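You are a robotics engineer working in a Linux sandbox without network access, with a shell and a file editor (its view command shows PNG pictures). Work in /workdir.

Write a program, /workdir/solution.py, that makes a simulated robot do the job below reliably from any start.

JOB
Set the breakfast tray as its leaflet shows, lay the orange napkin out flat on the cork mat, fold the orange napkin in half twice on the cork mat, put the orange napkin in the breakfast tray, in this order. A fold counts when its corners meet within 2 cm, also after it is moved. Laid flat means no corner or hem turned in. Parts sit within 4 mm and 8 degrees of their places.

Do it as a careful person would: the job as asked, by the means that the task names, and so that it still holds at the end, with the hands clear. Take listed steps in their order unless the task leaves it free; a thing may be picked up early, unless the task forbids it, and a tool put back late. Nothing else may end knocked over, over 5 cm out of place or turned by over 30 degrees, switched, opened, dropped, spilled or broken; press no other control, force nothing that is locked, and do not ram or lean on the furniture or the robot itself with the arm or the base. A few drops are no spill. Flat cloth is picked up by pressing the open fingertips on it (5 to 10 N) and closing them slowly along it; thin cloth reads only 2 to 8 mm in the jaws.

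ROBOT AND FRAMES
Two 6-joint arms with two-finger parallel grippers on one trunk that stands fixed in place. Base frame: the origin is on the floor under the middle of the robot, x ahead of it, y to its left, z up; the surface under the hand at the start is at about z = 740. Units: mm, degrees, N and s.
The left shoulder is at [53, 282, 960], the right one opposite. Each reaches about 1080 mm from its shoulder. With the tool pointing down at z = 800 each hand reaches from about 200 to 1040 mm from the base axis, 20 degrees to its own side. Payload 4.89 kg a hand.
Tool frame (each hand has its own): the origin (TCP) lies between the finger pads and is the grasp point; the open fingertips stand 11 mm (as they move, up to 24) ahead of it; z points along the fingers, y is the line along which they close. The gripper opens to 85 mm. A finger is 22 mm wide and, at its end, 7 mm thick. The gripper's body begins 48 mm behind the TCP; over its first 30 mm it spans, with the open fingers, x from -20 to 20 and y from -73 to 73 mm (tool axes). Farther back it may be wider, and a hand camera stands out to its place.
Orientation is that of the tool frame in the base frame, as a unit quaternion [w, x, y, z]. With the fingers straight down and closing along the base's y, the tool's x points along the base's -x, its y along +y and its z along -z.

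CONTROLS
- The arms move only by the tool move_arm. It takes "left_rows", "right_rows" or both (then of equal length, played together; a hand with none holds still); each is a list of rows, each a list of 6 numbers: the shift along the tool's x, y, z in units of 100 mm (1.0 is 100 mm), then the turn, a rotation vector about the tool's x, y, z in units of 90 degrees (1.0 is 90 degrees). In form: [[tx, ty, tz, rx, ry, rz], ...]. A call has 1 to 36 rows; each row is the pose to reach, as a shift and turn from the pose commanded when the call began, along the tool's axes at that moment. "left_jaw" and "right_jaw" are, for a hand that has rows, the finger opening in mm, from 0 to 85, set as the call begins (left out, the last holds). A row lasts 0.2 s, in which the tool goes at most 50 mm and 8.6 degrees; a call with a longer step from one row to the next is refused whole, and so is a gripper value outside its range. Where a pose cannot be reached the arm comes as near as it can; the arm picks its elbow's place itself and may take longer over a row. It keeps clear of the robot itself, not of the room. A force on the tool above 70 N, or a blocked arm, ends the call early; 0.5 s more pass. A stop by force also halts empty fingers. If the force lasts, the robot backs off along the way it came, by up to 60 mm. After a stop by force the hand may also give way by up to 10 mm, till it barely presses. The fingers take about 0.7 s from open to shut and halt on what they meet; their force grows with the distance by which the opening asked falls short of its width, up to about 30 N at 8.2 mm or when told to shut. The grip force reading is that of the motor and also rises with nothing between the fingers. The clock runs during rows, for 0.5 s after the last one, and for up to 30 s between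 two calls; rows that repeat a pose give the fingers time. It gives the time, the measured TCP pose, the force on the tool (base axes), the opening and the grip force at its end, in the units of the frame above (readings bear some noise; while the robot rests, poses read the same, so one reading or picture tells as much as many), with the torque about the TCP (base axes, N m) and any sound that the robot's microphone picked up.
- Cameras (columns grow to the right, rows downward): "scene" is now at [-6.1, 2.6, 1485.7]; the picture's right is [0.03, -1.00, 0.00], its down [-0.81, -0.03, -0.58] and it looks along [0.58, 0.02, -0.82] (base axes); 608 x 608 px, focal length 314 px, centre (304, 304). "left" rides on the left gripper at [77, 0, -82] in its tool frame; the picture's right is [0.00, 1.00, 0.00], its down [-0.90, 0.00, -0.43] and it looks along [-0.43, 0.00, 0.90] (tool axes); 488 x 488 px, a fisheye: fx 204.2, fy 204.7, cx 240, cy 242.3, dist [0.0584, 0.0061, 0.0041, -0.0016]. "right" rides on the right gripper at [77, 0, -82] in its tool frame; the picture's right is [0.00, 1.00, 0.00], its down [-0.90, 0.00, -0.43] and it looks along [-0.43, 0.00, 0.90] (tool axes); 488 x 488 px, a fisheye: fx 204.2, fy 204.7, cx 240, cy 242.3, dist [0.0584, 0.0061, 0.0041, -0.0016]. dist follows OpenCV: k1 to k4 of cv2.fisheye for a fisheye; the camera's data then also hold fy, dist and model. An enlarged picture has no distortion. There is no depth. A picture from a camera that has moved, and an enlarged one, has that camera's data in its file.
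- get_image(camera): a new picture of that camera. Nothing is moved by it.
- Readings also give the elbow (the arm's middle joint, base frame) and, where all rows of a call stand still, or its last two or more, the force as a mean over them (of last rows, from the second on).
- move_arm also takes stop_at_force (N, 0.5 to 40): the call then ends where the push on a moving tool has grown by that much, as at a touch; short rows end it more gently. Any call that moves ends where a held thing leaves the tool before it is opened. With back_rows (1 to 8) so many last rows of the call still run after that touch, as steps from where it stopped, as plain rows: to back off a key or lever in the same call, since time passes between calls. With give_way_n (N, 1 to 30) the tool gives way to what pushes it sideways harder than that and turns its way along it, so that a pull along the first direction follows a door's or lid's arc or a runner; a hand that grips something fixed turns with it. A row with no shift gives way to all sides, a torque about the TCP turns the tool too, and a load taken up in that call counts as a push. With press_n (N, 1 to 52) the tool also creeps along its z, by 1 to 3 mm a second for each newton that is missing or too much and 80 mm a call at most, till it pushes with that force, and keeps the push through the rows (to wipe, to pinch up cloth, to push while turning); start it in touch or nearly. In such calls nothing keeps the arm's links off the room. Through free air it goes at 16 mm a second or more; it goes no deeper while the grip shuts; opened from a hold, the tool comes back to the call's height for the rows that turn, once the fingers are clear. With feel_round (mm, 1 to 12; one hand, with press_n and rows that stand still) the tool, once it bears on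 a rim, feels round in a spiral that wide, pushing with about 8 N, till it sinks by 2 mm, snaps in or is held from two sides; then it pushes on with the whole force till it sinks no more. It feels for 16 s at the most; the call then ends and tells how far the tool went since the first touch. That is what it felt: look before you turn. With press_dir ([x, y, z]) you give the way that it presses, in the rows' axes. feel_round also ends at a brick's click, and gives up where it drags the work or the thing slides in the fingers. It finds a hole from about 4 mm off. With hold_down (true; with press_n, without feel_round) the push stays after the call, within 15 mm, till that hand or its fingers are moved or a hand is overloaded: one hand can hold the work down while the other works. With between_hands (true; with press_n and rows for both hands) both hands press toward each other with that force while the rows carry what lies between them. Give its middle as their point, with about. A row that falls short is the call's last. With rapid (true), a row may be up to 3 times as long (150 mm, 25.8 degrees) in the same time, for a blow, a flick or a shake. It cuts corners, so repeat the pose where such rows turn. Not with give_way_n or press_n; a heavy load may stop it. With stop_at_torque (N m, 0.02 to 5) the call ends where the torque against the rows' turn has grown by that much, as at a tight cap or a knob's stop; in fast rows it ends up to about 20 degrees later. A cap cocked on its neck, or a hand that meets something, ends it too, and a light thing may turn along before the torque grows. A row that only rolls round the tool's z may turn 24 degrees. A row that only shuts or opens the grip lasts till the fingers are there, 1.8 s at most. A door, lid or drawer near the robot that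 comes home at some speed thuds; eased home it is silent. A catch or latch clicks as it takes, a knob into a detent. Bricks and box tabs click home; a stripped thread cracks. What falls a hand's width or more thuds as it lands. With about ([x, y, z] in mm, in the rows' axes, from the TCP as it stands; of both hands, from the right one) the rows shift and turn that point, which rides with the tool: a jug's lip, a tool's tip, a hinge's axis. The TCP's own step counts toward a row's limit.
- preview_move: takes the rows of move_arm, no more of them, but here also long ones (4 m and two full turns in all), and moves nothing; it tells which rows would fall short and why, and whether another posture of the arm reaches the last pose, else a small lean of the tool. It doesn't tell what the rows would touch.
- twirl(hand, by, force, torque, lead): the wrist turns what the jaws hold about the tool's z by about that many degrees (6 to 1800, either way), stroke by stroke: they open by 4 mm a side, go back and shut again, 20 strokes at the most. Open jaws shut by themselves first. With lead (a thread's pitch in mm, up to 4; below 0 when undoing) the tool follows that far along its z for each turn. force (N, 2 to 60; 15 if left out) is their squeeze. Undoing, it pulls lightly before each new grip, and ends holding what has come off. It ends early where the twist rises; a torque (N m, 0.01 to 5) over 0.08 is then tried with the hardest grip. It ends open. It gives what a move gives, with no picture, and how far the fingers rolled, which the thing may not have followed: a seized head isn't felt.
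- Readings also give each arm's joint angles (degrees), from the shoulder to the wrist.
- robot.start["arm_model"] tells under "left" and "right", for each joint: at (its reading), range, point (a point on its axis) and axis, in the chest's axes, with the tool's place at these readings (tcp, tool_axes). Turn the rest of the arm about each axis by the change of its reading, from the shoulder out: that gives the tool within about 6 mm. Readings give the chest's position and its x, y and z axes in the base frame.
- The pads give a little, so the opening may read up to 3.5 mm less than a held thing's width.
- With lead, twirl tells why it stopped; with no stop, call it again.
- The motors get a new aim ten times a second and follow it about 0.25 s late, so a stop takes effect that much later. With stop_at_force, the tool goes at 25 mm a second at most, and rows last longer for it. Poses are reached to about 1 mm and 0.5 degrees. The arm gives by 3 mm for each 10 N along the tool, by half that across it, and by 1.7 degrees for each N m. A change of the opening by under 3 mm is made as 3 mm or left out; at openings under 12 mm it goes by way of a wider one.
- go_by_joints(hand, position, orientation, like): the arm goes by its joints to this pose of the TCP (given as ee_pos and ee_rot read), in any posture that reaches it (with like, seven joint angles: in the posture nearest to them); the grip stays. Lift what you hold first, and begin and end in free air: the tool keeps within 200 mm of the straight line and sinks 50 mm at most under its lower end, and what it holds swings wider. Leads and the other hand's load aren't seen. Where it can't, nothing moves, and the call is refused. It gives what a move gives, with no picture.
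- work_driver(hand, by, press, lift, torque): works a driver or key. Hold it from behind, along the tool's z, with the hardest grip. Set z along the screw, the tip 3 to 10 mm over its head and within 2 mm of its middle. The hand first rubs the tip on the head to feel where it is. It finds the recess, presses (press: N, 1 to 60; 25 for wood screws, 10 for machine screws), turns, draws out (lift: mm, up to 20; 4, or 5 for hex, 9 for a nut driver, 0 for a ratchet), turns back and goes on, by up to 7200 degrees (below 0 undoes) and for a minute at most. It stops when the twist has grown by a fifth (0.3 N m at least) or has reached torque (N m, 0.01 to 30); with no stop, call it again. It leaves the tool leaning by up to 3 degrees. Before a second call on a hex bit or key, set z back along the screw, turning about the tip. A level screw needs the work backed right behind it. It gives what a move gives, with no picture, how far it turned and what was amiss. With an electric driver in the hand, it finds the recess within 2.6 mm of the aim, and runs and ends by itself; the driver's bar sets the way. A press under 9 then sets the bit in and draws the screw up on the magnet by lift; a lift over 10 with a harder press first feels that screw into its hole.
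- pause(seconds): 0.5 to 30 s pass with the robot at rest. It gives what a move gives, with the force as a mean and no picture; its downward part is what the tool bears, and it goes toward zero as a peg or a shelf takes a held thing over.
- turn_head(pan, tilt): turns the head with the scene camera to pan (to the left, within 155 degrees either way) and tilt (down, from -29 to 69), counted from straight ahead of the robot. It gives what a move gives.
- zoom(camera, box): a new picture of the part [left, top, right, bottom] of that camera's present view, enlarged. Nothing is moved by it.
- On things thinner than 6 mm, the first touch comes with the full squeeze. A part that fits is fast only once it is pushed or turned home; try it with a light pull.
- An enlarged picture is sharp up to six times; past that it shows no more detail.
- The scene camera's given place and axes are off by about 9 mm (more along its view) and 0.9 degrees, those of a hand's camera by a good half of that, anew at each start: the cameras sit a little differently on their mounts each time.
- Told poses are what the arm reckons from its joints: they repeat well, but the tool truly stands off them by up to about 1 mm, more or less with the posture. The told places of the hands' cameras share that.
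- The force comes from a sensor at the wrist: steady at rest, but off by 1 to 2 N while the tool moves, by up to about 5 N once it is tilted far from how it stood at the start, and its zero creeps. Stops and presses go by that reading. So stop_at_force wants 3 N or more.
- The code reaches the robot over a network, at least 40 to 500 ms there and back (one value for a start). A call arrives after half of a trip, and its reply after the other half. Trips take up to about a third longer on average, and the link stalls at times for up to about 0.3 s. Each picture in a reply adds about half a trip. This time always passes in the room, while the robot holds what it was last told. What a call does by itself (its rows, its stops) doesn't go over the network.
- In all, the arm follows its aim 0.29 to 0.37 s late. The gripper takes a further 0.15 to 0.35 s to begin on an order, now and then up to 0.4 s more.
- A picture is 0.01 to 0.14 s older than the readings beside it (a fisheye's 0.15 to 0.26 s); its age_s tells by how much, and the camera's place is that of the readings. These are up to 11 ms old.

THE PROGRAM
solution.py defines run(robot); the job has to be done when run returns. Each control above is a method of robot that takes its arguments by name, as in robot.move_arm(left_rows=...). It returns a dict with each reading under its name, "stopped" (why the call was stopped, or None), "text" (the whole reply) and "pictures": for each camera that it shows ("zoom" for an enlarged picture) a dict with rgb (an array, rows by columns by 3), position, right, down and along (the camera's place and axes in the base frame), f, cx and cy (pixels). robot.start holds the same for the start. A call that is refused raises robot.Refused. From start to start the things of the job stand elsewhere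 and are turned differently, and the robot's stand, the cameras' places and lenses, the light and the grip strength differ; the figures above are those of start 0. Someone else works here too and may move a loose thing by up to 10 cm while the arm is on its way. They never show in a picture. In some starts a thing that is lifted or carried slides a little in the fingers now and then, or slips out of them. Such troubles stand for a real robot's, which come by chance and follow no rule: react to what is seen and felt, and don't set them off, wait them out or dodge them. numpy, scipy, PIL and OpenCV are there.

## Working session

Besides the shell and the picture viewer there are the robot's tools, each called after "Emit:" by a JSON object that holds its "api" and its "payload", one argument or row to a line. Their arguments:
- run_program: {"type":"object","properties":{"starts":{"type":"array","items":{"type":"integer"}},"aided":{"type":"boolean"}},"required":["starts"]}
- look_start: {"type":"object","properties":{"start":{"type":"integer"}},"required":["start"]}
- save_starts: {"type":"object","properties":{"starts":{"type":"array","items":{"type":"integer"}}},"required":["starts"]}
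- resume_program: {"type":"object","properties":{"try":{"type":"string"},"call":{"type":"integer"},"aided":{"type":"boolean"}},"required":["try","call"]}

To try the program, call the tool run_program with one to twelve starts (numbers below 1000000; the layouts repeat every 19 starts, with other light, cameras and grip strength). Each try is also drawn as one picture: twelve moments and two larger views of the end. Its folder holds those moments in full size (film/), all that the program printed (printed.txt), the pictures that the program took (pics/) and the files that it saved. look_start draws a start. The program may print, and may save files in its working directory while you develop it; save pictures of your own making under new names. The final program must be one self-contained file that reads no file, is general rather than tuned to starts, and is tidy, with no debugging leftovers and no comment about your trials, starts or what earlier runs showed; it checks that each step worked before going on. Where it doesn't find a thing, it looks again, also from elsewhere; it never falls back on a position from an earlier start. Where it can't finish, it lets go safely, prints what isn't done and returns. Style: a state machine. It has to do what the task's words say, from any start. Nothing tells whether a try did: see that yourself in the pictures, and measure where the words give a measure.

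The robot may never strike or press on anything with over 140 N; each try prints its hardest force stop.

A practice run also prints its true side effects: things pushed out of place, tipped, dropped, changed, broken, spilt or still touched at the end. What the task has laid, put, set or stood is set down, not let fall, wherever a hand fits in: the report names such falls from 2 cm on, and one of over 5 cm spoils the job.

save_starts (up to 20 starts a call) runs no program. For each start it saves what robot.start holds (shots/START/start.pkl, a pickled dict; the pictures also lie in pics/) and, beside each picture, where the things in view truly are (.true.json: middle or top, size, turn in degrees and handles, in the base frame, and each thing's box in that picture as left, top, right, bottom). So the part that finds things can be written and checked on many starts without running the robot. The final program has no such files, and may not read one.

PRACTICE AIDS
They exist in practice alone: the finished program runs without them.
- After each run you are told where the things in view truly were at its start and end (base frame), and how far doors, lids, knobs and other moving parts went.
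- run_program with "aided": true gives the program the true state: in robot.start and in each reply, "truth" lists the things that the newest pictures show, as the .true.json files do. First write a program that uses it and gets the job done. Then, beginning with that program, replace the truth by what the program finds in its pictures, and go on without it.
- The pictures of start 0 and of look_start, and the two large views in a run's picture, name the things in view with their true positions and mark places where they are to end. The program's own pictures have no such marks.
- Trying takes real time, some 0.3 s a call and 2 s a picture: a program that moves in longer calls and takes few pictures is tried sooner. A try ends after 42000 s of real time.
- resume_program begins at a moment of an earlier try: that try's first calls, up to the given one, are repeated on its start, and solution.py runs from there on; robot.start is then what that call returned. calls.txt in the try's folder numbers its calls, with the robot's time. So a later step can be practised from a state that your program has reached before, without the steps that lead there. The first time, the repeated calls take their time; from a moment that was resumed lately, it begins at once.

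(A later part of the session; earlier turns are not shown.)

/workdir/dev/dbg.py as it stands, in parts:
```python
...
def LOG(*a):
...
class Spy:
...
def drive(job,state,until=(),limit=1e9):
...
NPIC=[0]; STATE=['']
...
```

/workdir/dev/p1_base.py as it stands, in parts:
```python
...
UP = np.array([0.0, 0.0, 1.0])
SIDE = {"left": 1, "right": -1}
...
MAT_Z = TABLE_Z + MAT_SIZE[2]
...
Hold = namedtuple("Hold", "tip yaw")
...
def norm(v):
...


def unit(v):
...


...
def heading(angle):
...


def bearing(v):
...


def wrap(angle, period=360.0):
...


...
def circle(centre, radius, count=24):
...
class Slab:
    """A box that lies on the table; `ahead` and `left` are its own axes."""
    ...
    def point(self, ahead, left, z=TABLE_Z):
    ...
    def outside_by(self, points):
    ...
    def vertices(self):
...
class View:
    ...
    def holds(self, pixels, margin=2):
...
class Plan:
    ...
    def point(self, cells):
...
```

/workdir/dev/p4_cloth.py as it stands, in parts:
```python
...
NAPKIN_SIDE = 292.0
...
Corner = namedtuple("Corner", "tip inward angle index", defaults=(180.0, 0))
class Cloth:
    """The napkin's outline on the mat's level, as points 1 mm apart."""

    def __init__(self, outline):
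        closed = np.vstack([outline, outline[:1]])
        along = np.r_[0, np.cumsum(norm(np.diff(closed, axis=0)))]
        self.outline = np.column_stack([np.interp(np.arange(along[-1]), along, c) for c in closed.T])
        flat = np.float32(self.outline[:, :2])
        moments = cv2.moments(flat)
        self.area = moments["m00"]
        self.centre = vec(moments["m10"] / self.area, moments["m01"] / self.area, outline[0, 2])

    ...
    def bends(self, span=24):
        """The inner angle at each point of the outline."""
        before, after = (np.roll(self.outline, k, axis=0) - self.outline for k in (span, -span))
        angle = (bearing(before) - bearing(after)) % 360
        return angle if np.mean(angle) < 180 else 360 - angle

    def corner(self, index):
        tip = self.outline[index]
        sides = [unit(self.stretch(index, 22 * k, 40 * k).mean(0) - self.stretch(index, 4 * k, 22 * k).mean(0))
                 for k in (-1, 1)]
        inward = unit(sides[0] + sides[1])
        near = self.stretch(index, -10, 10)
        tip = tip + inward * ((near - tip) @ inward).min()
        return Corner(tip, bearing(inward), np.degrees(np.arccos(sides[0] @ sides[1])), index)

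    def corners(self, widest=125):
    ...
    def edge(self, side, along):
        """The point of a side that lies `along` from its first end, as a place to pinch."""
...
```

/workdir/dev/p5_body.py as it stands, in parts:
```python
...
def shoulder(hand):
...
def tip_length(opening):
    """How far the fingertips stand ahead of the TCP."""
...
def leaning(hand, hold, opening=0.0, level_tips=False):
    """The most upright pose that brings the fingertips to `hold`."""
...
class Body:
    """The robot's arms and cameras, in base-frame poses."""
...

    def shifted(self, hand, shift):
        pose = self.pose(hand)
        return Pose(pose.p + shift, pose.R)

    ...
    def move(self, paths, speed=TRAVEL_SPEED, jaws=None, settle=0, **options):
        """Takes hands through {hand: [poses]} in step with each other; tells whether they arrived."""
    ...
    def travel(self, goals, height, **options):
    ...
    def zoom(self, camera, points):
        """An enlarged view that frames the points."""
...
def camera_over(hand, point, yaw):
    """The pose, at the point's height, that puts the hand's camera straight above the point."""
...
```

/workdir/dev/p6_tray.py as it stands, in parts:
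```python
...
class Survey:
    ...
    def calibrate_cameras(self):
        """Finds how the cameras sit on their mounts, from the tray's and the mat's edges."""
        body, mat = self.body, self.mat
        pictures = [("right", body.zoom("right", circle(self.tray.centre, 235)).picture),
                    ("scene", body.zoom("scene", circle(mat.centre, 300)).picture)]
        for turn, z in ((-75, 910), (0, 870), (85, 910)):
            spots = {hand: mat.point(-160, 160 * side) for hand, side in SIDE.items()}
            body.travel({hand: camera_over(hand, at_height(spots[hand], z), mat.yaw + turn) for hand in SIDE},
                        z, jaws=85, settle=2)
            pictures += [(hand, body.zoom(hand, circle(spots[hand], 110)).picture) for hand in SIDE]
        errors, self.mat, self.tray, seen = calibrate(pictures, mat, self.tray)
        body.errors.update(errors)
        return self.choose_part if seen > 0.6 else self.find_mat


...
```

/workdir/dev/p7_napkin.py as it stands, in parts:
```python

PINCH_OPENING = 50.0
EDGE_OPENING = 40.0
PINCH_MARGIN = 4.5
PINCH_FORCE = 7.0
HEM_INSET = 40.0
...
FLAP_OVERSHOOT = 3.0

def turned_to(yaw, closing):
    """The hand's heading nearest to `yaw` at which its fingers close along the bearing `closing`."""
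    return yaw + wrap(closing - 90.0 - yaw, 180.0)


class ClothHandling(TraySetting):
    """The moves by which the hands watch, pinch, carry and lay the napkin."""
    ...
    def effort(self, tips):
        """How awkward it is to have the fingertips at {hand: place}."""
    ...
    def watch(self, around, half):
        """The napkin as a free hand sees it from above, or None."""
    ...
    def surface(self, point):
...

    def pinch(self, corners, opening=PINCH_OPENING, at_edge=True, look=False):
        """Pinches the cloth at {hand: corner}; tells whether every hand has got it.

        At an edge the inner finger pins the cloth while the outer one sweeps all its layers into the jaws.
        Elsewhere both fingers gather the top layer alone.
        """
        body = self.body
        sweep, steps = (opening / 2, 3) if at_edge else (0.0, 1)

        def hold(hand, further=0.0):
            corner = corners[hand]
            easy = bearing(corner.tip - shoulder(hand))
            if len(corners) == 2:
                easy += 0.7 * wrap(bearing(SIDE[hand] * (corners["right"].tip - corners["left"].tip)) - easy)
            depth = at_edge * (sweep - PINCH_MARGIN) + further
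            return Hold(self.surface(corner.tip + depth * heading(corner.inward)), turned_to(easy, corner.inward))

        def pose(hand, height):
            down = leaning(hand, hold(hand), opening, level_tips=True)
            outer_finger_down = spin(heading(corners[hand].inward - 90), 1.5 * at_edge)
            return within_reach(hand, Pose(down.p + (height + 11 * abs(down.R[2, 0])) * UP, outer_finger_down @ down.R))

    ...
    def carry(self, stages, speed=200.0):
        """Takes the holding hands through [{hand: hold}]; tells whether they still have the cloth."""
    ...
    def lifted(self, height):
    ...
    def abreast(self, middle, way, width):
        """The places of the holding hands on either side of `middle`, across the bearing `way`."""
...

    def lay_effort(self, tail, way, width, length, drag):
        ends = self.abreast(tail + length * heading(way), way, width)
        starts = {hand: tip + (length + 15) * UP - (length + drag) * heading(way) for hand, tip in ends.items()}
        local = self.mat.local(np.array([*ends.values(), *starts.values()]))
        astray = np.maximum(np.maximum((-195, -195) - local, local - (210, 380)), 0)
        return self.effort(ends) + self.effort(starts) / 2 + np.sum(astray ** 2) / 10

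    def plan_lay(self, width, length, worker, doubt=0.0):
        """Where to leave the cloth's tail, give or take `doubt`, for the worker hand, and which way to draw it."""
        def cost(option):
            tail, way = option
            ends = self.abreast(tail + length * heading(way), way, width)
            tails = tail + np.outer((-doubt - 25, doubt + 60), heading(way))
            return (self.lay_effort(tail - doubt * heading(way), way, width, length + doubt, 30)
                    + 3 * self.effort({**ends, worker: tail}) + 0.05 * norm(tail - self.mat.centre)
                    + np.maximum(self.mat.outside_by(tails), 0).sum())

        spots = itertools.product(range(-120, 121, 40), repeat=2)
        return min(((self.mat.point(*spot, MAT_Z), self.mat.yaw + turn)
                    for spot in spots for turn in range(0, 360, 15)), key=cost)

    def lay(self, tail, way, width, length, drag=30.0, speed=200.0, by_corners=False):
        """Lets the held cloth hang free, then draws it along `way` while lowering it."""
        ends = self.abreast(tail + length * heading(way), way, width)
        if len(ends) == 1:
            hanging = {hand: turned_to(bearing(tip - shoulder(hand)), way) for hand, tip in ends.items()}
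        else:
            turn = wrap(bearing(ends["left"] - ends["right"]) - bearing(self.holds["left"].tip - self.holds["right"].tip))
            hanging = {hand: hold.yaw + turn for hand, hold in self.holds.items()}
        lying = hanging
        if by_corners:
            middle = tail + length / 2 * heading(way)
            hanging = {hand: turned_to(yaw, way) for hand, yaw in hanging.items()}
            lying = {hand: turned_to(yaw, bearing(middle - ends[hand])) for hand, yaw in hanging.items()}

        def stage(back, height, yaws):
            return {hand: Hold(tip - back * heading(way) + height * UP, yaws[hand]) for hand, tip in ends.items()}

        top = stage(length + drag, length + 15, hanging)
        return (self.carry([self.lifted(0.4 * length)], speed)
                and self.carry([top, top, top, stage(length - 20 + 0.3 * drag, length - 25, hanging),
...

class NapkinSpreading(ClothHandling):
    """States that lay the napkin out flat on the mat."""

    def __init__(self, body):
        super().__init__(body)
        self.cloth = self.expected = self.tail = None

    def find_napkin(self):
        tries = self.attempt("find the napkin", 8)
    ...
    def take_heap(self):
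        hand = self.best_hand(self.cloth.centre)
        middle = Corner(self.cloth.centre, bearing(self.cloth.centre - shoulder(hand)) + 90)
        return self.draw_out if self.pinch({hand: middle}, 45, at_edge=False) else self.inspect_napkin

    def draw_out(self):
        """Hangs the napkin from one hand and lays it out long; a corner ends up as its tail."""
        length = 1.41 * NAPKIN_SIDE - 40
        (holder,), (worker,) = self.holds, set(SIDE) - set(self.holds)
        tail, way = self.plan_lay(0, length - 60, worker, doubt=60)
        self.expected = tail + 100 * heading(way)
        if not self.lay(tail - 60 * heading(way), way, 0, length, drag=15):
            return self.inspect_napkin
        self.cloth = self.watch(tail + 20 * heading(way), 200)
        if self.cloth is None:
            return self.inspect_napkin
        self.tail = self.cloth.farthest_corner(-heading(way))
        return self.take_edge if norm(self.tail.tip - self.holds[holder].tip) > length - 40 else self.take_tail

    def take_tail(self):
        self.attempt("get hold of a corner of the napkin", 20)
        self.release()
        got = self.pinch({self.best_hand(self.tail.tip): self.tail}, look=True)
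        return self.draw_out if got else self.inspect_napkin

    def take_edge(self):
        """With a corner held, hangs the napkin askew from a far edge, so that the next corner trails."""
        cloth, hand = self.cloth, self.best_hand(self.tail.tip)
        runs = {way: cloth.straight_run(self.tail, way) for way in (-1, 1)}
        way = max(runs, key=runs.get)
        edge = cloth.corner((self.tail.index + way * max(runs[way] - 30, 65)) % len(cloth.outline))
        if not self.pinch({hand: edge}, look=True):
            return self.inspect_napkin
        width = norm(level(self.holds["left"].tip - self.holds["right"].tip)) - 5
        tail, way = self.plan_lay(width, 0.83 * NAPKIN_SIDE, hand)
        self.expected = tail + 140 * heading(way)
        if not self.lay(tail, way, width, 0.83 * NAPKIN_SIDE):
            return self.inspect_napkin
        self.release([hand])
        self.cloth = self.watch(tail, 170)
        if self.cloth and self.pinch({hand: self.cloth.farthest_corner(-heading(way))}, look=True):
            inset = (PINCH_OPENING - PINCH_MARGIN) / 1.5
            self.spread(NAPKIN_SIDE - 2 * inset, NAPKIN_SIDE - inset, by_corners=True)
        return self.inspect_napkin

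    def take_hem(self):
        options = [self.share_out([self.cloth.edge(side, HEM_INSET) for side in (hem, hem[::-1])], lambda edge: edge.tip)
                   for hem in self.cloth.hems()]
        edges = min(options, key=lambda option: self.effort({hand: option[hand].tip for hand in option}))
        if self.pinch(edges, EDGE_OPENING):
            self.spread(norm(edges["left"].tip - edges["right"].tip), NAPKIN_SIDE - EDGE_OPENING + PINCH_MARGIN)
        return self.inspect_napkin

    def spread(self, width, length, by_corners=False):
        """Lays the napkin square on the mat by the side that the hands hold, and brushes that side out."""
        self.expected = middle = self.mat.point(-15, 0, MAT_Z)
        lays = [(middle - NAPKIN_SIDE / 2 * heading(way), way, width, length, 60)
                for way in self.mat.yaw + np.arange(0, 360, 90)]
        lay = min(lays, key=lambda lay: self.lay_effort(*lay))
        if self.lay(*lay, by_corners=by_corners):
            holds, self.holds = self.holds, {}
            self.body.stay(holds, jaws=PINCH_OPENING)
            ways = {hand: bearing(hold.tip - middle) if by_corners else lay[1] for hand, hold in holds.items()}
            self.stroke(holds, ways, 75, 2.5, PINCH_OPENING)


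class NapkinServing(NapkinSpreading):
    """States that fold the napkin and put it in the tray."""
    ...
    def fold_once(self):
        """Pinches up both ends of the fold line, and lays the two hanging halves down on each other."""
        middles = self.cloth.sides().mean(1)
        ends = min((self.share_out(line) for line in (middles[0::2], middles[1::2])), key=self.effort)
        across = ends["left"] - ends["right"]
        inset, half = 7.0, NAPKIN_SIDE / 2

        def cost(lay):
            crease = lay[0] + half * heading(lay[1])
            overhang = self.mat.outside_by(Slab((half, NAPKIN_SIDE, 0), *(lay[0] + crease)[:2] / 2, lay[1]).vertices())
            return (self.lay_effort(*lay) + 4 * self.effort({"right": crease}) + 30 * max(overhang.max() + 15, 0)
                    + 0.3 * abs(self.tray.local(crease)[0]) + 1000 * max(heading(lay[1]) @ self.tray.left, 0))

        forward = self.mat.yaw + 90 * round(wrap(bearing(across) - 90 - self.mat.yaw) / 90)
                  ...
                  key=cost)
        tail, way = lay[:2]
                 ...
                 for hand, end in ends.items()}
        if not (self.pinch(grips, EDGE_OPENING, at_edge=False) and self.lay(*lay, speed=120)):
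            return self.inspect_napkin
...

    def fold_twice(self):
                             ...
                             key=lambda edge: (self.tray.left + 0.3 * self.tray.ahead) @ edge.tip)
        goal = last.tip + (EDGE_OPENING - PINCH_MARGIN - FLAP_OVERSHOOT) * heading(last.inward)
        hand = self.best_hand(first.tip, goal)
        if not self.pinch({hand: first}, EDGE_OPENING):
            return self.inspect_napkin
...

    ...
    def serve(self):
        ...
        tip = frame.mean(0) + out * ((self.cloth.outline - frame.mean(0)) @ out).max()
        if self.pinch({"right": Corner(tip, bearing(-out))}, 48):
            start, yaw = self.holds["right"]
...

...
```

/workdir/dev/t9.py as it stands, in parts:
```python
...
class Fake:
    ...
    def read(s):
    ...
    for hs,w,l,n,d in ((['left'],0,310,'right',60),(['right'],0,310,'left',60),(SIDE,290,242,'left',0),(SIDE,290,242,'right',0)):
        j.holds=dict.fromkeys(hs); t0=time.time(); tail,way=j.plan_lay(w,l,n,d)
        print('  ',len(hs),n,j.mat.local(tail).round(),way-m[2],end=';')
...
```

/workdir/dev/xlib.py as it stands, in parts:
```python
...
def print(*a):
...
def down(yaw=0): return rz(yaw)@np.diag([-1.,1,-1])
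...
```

```bash
cd /workdir
python3 - <<'E'
s=open('dev/p7_napkin.py').read()
def R(a,b,n=1):
    global s
    assert s.count(a)>=1,a
    s=s.replace(a,b)
R('''PINCH_OPENING = 50.0
EDGE_OPENING = 40.0
PINCH_MARGIN = 4.5
PINCH_FORCE = 7.0''','''PINCH_OPENING = 52.0
PINCH_FORCE = 7.0

# depth: how far inside the cloth's outline the middle of the open fingers comes down.
# sweep: the inner finger stays put while the outer one sweeps all layers into the jaws.
Pinch = namedtuple("Pinch", "opening depth sweep")
ON_TOP = Pinch(42.0, 0.0, False)
AT_CORNER = Pinch(52.0, 20.0, False)
ALL_LAYERS_AT_EDGE = Pinch(40.0, 15.5, True)
ALL_LAYERS_AT_CORNER = Pinch(48.0, 19.5, True)
''')
R('''def turned_to(''','''def gathered(pinch):
    """How much of the cloth lies beyond the hold that a pinch gives."""
    return pinch.depth + pinch.opening / 2


def turned_to(''')
a=s.index('    def pinch('); b=s.index('        def hold(hand, further')
s=s[:a]+'''    def pinch(self, corners, kind, look=False):
        """Pinches the cloth at {hand: corner}; tells whether every hand has got it."""
        body, opening = self.body, kind.opening
        sweep, steps = (opening / 2, 3) if kind.sweep else (0.0, 1)

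'''+s[b:]
R('''            depth = at_edge * (sweep - PINCH_MARGIN) + further
            return Hold(self.surface(corner.tip + depth * heading(corner.inward)), turned_to(easy, corner.inward))''',
'''            tip = self.surface(corner.tip + (kind.depth + further) * heading(corner.inward))
            return Hold(tip, turned_to(easy, corner.inward))''')
R("1.5 * at_edge","1.5 * kind.sweep")
a=s.index('    def lay_effort('); b=s.index('class NapkinSpreading')
s=s[:a]+'''    def lay_effort(self, tail, way, width, length, drag):
        ends = self.abreast(tail + length * heading(way), way, width)
        starts = {hand: tip + (length + 15) * UP - (length + drag) * heading(way) for hand, tip in ends.items()}
        local = self.mat.local(np.array([*ends.values(), *starts.values()]))
        astray = np.maximum(np.maximum((-195, -185) - local, local - (210, 400)), 0)
        return self.effort(ends) + self.effort(starts) / 2 + np.sum(astray ** 2) / 10

    def plan_lay(self, width, length, drag, worker):
        """Where to leave the cloth's tail for the worker hand, and which way to draw it."""
        def cost(option):
            tail, way = option
            ends = self.abreast(tail + length * heading(way), way, width)
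            tails = tail + np.outer((-30, 110), heading(way))
            widest = self.mat.local(tail + 0.5 * length * heading(way))
            return (self.lay_effort(tail, way, width, length, drag)
                    + 3 * self.effort({**ends, worker: tail}) + 0.05 * norm(tail - self.mat.centre)
                    + 5 * np.maximum(self.mat.outside_by(tails), 0).sum() + np.sum(np.minimum(widest + 50, 0) ** 2) / 5)

        spots = itertools.product(range(-120, 151, 30), repeat=2)
        return min(((self.mat.point(*spot, MAT_Z), self.mat.yaw + turn)
                    for spot in spots for turn in range(0, 360, 15)), key=cost)

    def tauten(self):
        """Draws the hands apart till they feel the cloth between them; tells how much width that gained."""
        apart = unit(self.holds["left"].tip - self.holds["right"].tip)

        def wider(by):
            return {hand: Hold(tip + by / 2 * SIDE[hand] * apart, yaw) for hand, (tip, yaw) in self.holds.items()}

        def span():
            return (self.body.fingertips("left") - self.body.fingertips("right")) @ apart

        before = span()
        self.body.move({hand: [leaning(hand, hold)] for hand, hold in wider(90).items()}, speed=8, stop_at_force=3.5)
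        gain = span() - before - 5
        self.holds = wider(gain)
        return gain

    def lay(self, tail, way, width, length, drag, slack=False, by_corners=False):
        """Lets the held cloth hang free, then draws it along `way` while lowering it."""
        def stage(back, height, yaws):
            middle = tail + (length - back) * heading(way)
            return {hand: Hold(middle + width / 2 * side + height * UP, yaws[hand]) for hand, side in sides.items()}

        head = tail + length * heading(way)
        sides = {hand: unit(tip - head) for hand, tip in self.abreast(head, way, width).items()}
        if len(sides) == 1:
            hanging = {hand: turned_to(bearing(head - shoulder(hand)), way) for hand in sides}
        else:
            turn = wrap(bearing(sides["left"]) - bearing(self.holds["left"].tip - self.holds["right"].tip))
            hanging = {hand: hold.yaw + turn for hand, hold in self.holds.items()}
        lying = hanging
        if by_corners:
            hanging = {hand: turned_to(yaw, way) for hand, yaw in hanging.items()}
            lying = {hand: turned_to(yaw, bearing(sides[hand] + heading(way))) for hand, yaw in hanging.items()}
        if not (self.carry([self.lifted(0.7 * length)]) and self.carry([stage(length + drag, length + 20, hanging)] * 5)):
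            return False
        if slack:
            width += self.tauten()
        return (self.carry([stage(length + drag, length + 20, hanging), stage(length - 20 + 0.5 * drag, length - 25, hanging),
                            stage(0.5 * drag, 25, lying)], 130)
                and self.carry([stage(15, 15, lying), stage(0, 6, lying), stage(0, 6, lying)], 80))


'''+s[b:]
R("self.pinch({hand: middle}, 45, at_edge=False)","self.pinch({hand: middle}, ON_TOP)")
R('''        length = 1.41 * NAPKIN_SIDE - 40
''','''        length = 1.41 * NAPKIN_SIDE - gathered(AT_CORNER)
''')
R("self.plan_lay(0, length - 60, worker, doubt=60)","self.plan_lay(0, length, 100, worker)")
R("self.expected = tail + 100 * heading(way)","self.expected = tail + 200 * heading(way)")
R("self.lay(tail - 60 * heading(way), way, 0, length, drag=15)","self.lay(tail, way, 0, length, 100)")
R("self.watch(tail + 20 * heading(way), 200)","self.watch(tail + 80 * heading(way), 200)")
R("self.tail}, look=True)","self.tail}, AT_CORNER, look=True)")
R('''        if not self.pinch({hand: edge}, look=True):''','''        if not self.pinch({hand: Corner(edge.tip + 14 * heading(edge.inward), edge.inward + 90)}, ON_TOP):''')
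R("self.plan_lay(width, 0.83 * NAPKIN_SIDE, hand)","self.plan_lay(width, 0.8 * NAPKIN_SIDE, 70, hand)")
R("self.lay(tail, way, width, 0.83 * NAPKIN_SIDE)","self.lay(tail, way, width, 0.8 * NAPKIN_SIDE, 70, slack=True)")
R('''self.holds["right"].tip)) - 5
''','''self.holds["right"].tip)) - 20
''')
R("self.cloth = self.watch(tail, 170)","self.cloth = self.watch(tail + 30 * heading(way), 190)")
R("(-heading(way))}, look=True)","(-heading(way))}, AT_CORNER, look=True)")
R("inset = (PINCH_OPENING - PINCH_MARGIN) / 1.5","inset = gathered(AT_CORNER) / 1.5")
R("self.spread(NAPKIN_SIDE - 2 * inset, N","self.spread(NAPKIN_SIDE - 2 * inset - 25, N")
R("if self.pinch(edges, EDGE_OPENING):","if self.pinch(edges, AT_EDGE):")
R("NAPKIN_SIDE - EDGE_OPENING + PINCH_MARGIN)","NAPKIN_SIDE - gathered(AT_EDGE))")
R('''edges["right"].tip), N''','''edges["right"].tip) - 8, N''')
R("AT_CORNER = Pinch(52.0, 20.0, False)\n","AT_CORNER = Pinch(52.0, 20.0, False)\nAT_EDGE = Pinch(52.0, 20.0, False)\n")
R("self.lay(*lay, by_corners=by_corners)","self.lay(*lay, slack=True, by_corners=by_corners)")
R("self.pinch(grips, EDGE_OPENING, at_edge=False) and self.lay(*lay, speed=120)","self.pinch(grips, ON_TOP) and self.lay(*lay)")
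R("(EDGE_OPENING - PINCH_MARGIN - FLAP_OVERSHOOT)","(gathered(ALL_LAYERS_AT_EDGE) - FLAP_OVERSHOOT)")
R("self.pinch({hand: first}, EDGE_OPENING)","self.pinch({hand: first}, ALL_LAYERS_AT_EDGE)")
R("bearing(-out))}, 48)","bearing(-out))}, ALL_LAYERS_AT_CORNER)")
open('dev/p7_napkin.py','w').write(s)
s=open('dev/p5_body.py').read()
R('''    def shifted(self''','''    def fingertips(self, hand):
        pose = self.pose(hand)
        return pose.p + tip_length(self.opening(hand)) * pose.R[:, 2]

    def shifted(self''')
open('dev/p5_body.py','w').write(s)
s=open('dev/p4_cloth.py').read()
R('''        inward = unit(sides[0] + sides[1])
''','''        inward = unit(np.cross(UP, sides[1] - sides[0]))
''')
R('''        closed = np.vstack([outline, outline[:1]])
''','''        closed = np.vstack([outline, outline[:1]])
        if cv2.contourArea(np.float32(outline[:, :2]), oriented=True) < 0:
            closed = closed[::-1]
''')
R('''        angle = (bearing(before) - bearing(after)) % 360
        return angle if np.mean(angle) < 180 else 360 - angle
''','''        return (bearing(before) - bearing(after)) % 360
''')
R("as points 1 mm apart.","as points 1 mm apart that run anticlockwise.")
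open('dev/p4_cloth.py','w').write(s)
s=open('dev/p6_tray.py').read()
R('''        for turn, z in ((-75, 910)''','''        body.travel({"left": camera_over("left", mat.point(-60, 100, 1060), mat.yaw)}, 1060, jaws=85, settle=2)
        pictures.append(("left", body.zoom("left", mat.vertices()).picture))
        for turn, z in ((-75, 910)''')
R("body.zoom(\"left\", mat.vertices())","body.zoom(\"left\", Slab((420, 420, 0), *mat.place).vertices())")
open('dev/p6_tray.py','w').write(s)
E
cat >> dev/dbg.py <<'E'
_st=ClothHandling.stroke
def _stroke(job,starts,*a):
    if len(starts)==2:
        for h in starts:
            v=job.body.zoom(h,circle(starts[h].tip,60)); NPIC[0]+=1; cv2.imwrite('c%02dr.jpg'%NPIC[0],v.rgb[...,::-1])
    return _st(job,starts,*a)
ClothHandling.stroke=_stroke
_tt=ClothHandling.tauten
def _tauten(job):
    g=_tt(job); LOG('    -> TAUT gain %.0f span %.0f'%(g,norm(job.holds['left'].tip-job.holds['right'].tip)),job.body.readings['left_ft_force'],job.body.readings['right_ft_force']); return g
ClothHandling.tauten=_tauten
E
cat > dev/e6.py <<'E'
def run(robot):
    global AT_CORNER
    if int(robot.start['left_ee_pos'][0]*10)%2: AT_CORNER=Pinch(42.,31.,False); LOG('STATE ONTOP')
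    spy=Spy(robot); job=NapkinServing(Body(spy)); job.waiting=[]; drive(job,job.find_mat,limit=250)
E
sed -i 's/j.plan_lay(w,l,n,d)/j.plan_lay(w,l,d,n)/; s/310,\(.[a-z]*.\),60/366,\1,100/g; s/242,\(.[a-z]*.\),0/234,\1,70/g' dev/t9.py; python3 dev/t9.py | grep -v 'bad 0'; python3 - <<'E'
exec(open('/workdir/dev/tl.py').read())
for d in (1,-1):
    c=Cloth(np.array([[0,0,0],[200,0,0],[200,200,0],[0,200,0.]])[::d]); print([(k.tip[:2],round(k.inward),round(k.angle)) for k in c.corners()][:2],c.corner(100)[:2])
E
```

```text
(463, 125, 0)
   1 right [ 30. -30.] 105;   1 left [-120.   90.] 315;   2 left [-60.  30.] 345;   2 right [ 90. -30.] 165;
(613, -25, 0)
   1 right [-30.  -0.] 90;   1 left [-120.  150.] 300;   2 left [90. 30.] 195;   2 right [90. 60.] 165;
(713, 125, 0)
   1 right [-30. -30.] 90;   1 left [-120.   90.] 315;   2 left [-90.  60.] 345;   2 right [ 60. -30.] 165;
(813, 175, 0)
   1 right [-90. -60.] 75;   1 left [-120.  120.] 300;   2 left [-90.  60.] 330;   2 right [-120.  -60.] 15;
(663, -486, -45)
   1 right [ 0. 60.] 120;   1 left [-120.  150.] 300;   2 left [-60. 150.] 270;   2 right [-60.  60.] 90;
[(array([0., 0.]), 45, 90), (array([200.,   0.]), 135, 90)] (array([100.,   0.,   0.]), np.float64(90.0))
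[(array([  0., 200.]), -45, 90), (array([0., 0.]), 45, 90)] (array([  0., 100.,   0.]), np.float64(0.0))
```

```bash
cd /workdir; ls dev; wc -l dev/p*.py; cat mk; cat dev/e6.py
```

```text
dbg.py
e1.py
e2.py
e3.py
e4.py
e5.py
e6.py
e7.py
e8.py
old_p7.txt
p1_base.py
p2_see.py
p3_parts.py
p4_cloth.py
p5_body.py
p6_tray.py
p7_napkin.py
res.py
t1.py
t2.py
t3.py
t4.py
t5.py
t6.py
t7.py
t8.py
t9.py
tl.py
xlib.py
xs.py
  177 dev/p1_base.py
  133 dev/p2_see.py
  151 dev/p3_parts.py
  111 dev/p4_cloth.py
  190 dev/p5_body.py
  228 dev/p6_tray.py
  405 dev/p7_napkin.py
 1395 total
#!/bin/bash
cd /workdir/dev; cat "$@" > ../solution.py; python3 -m py_compile ../solution.py; date
def run(robot):
    global AT_CORNER
    if int(robot.start['left_ee_pos'][0]*10)%2: AT_CORNER=Pinch(42.,31.,False); LOG('STATE ONTOP')
    spy=Spy(robot); job=NapkinServing(Body(spy)); job.waiting=[]; drive(job,job.find_mat,limit=250)
```

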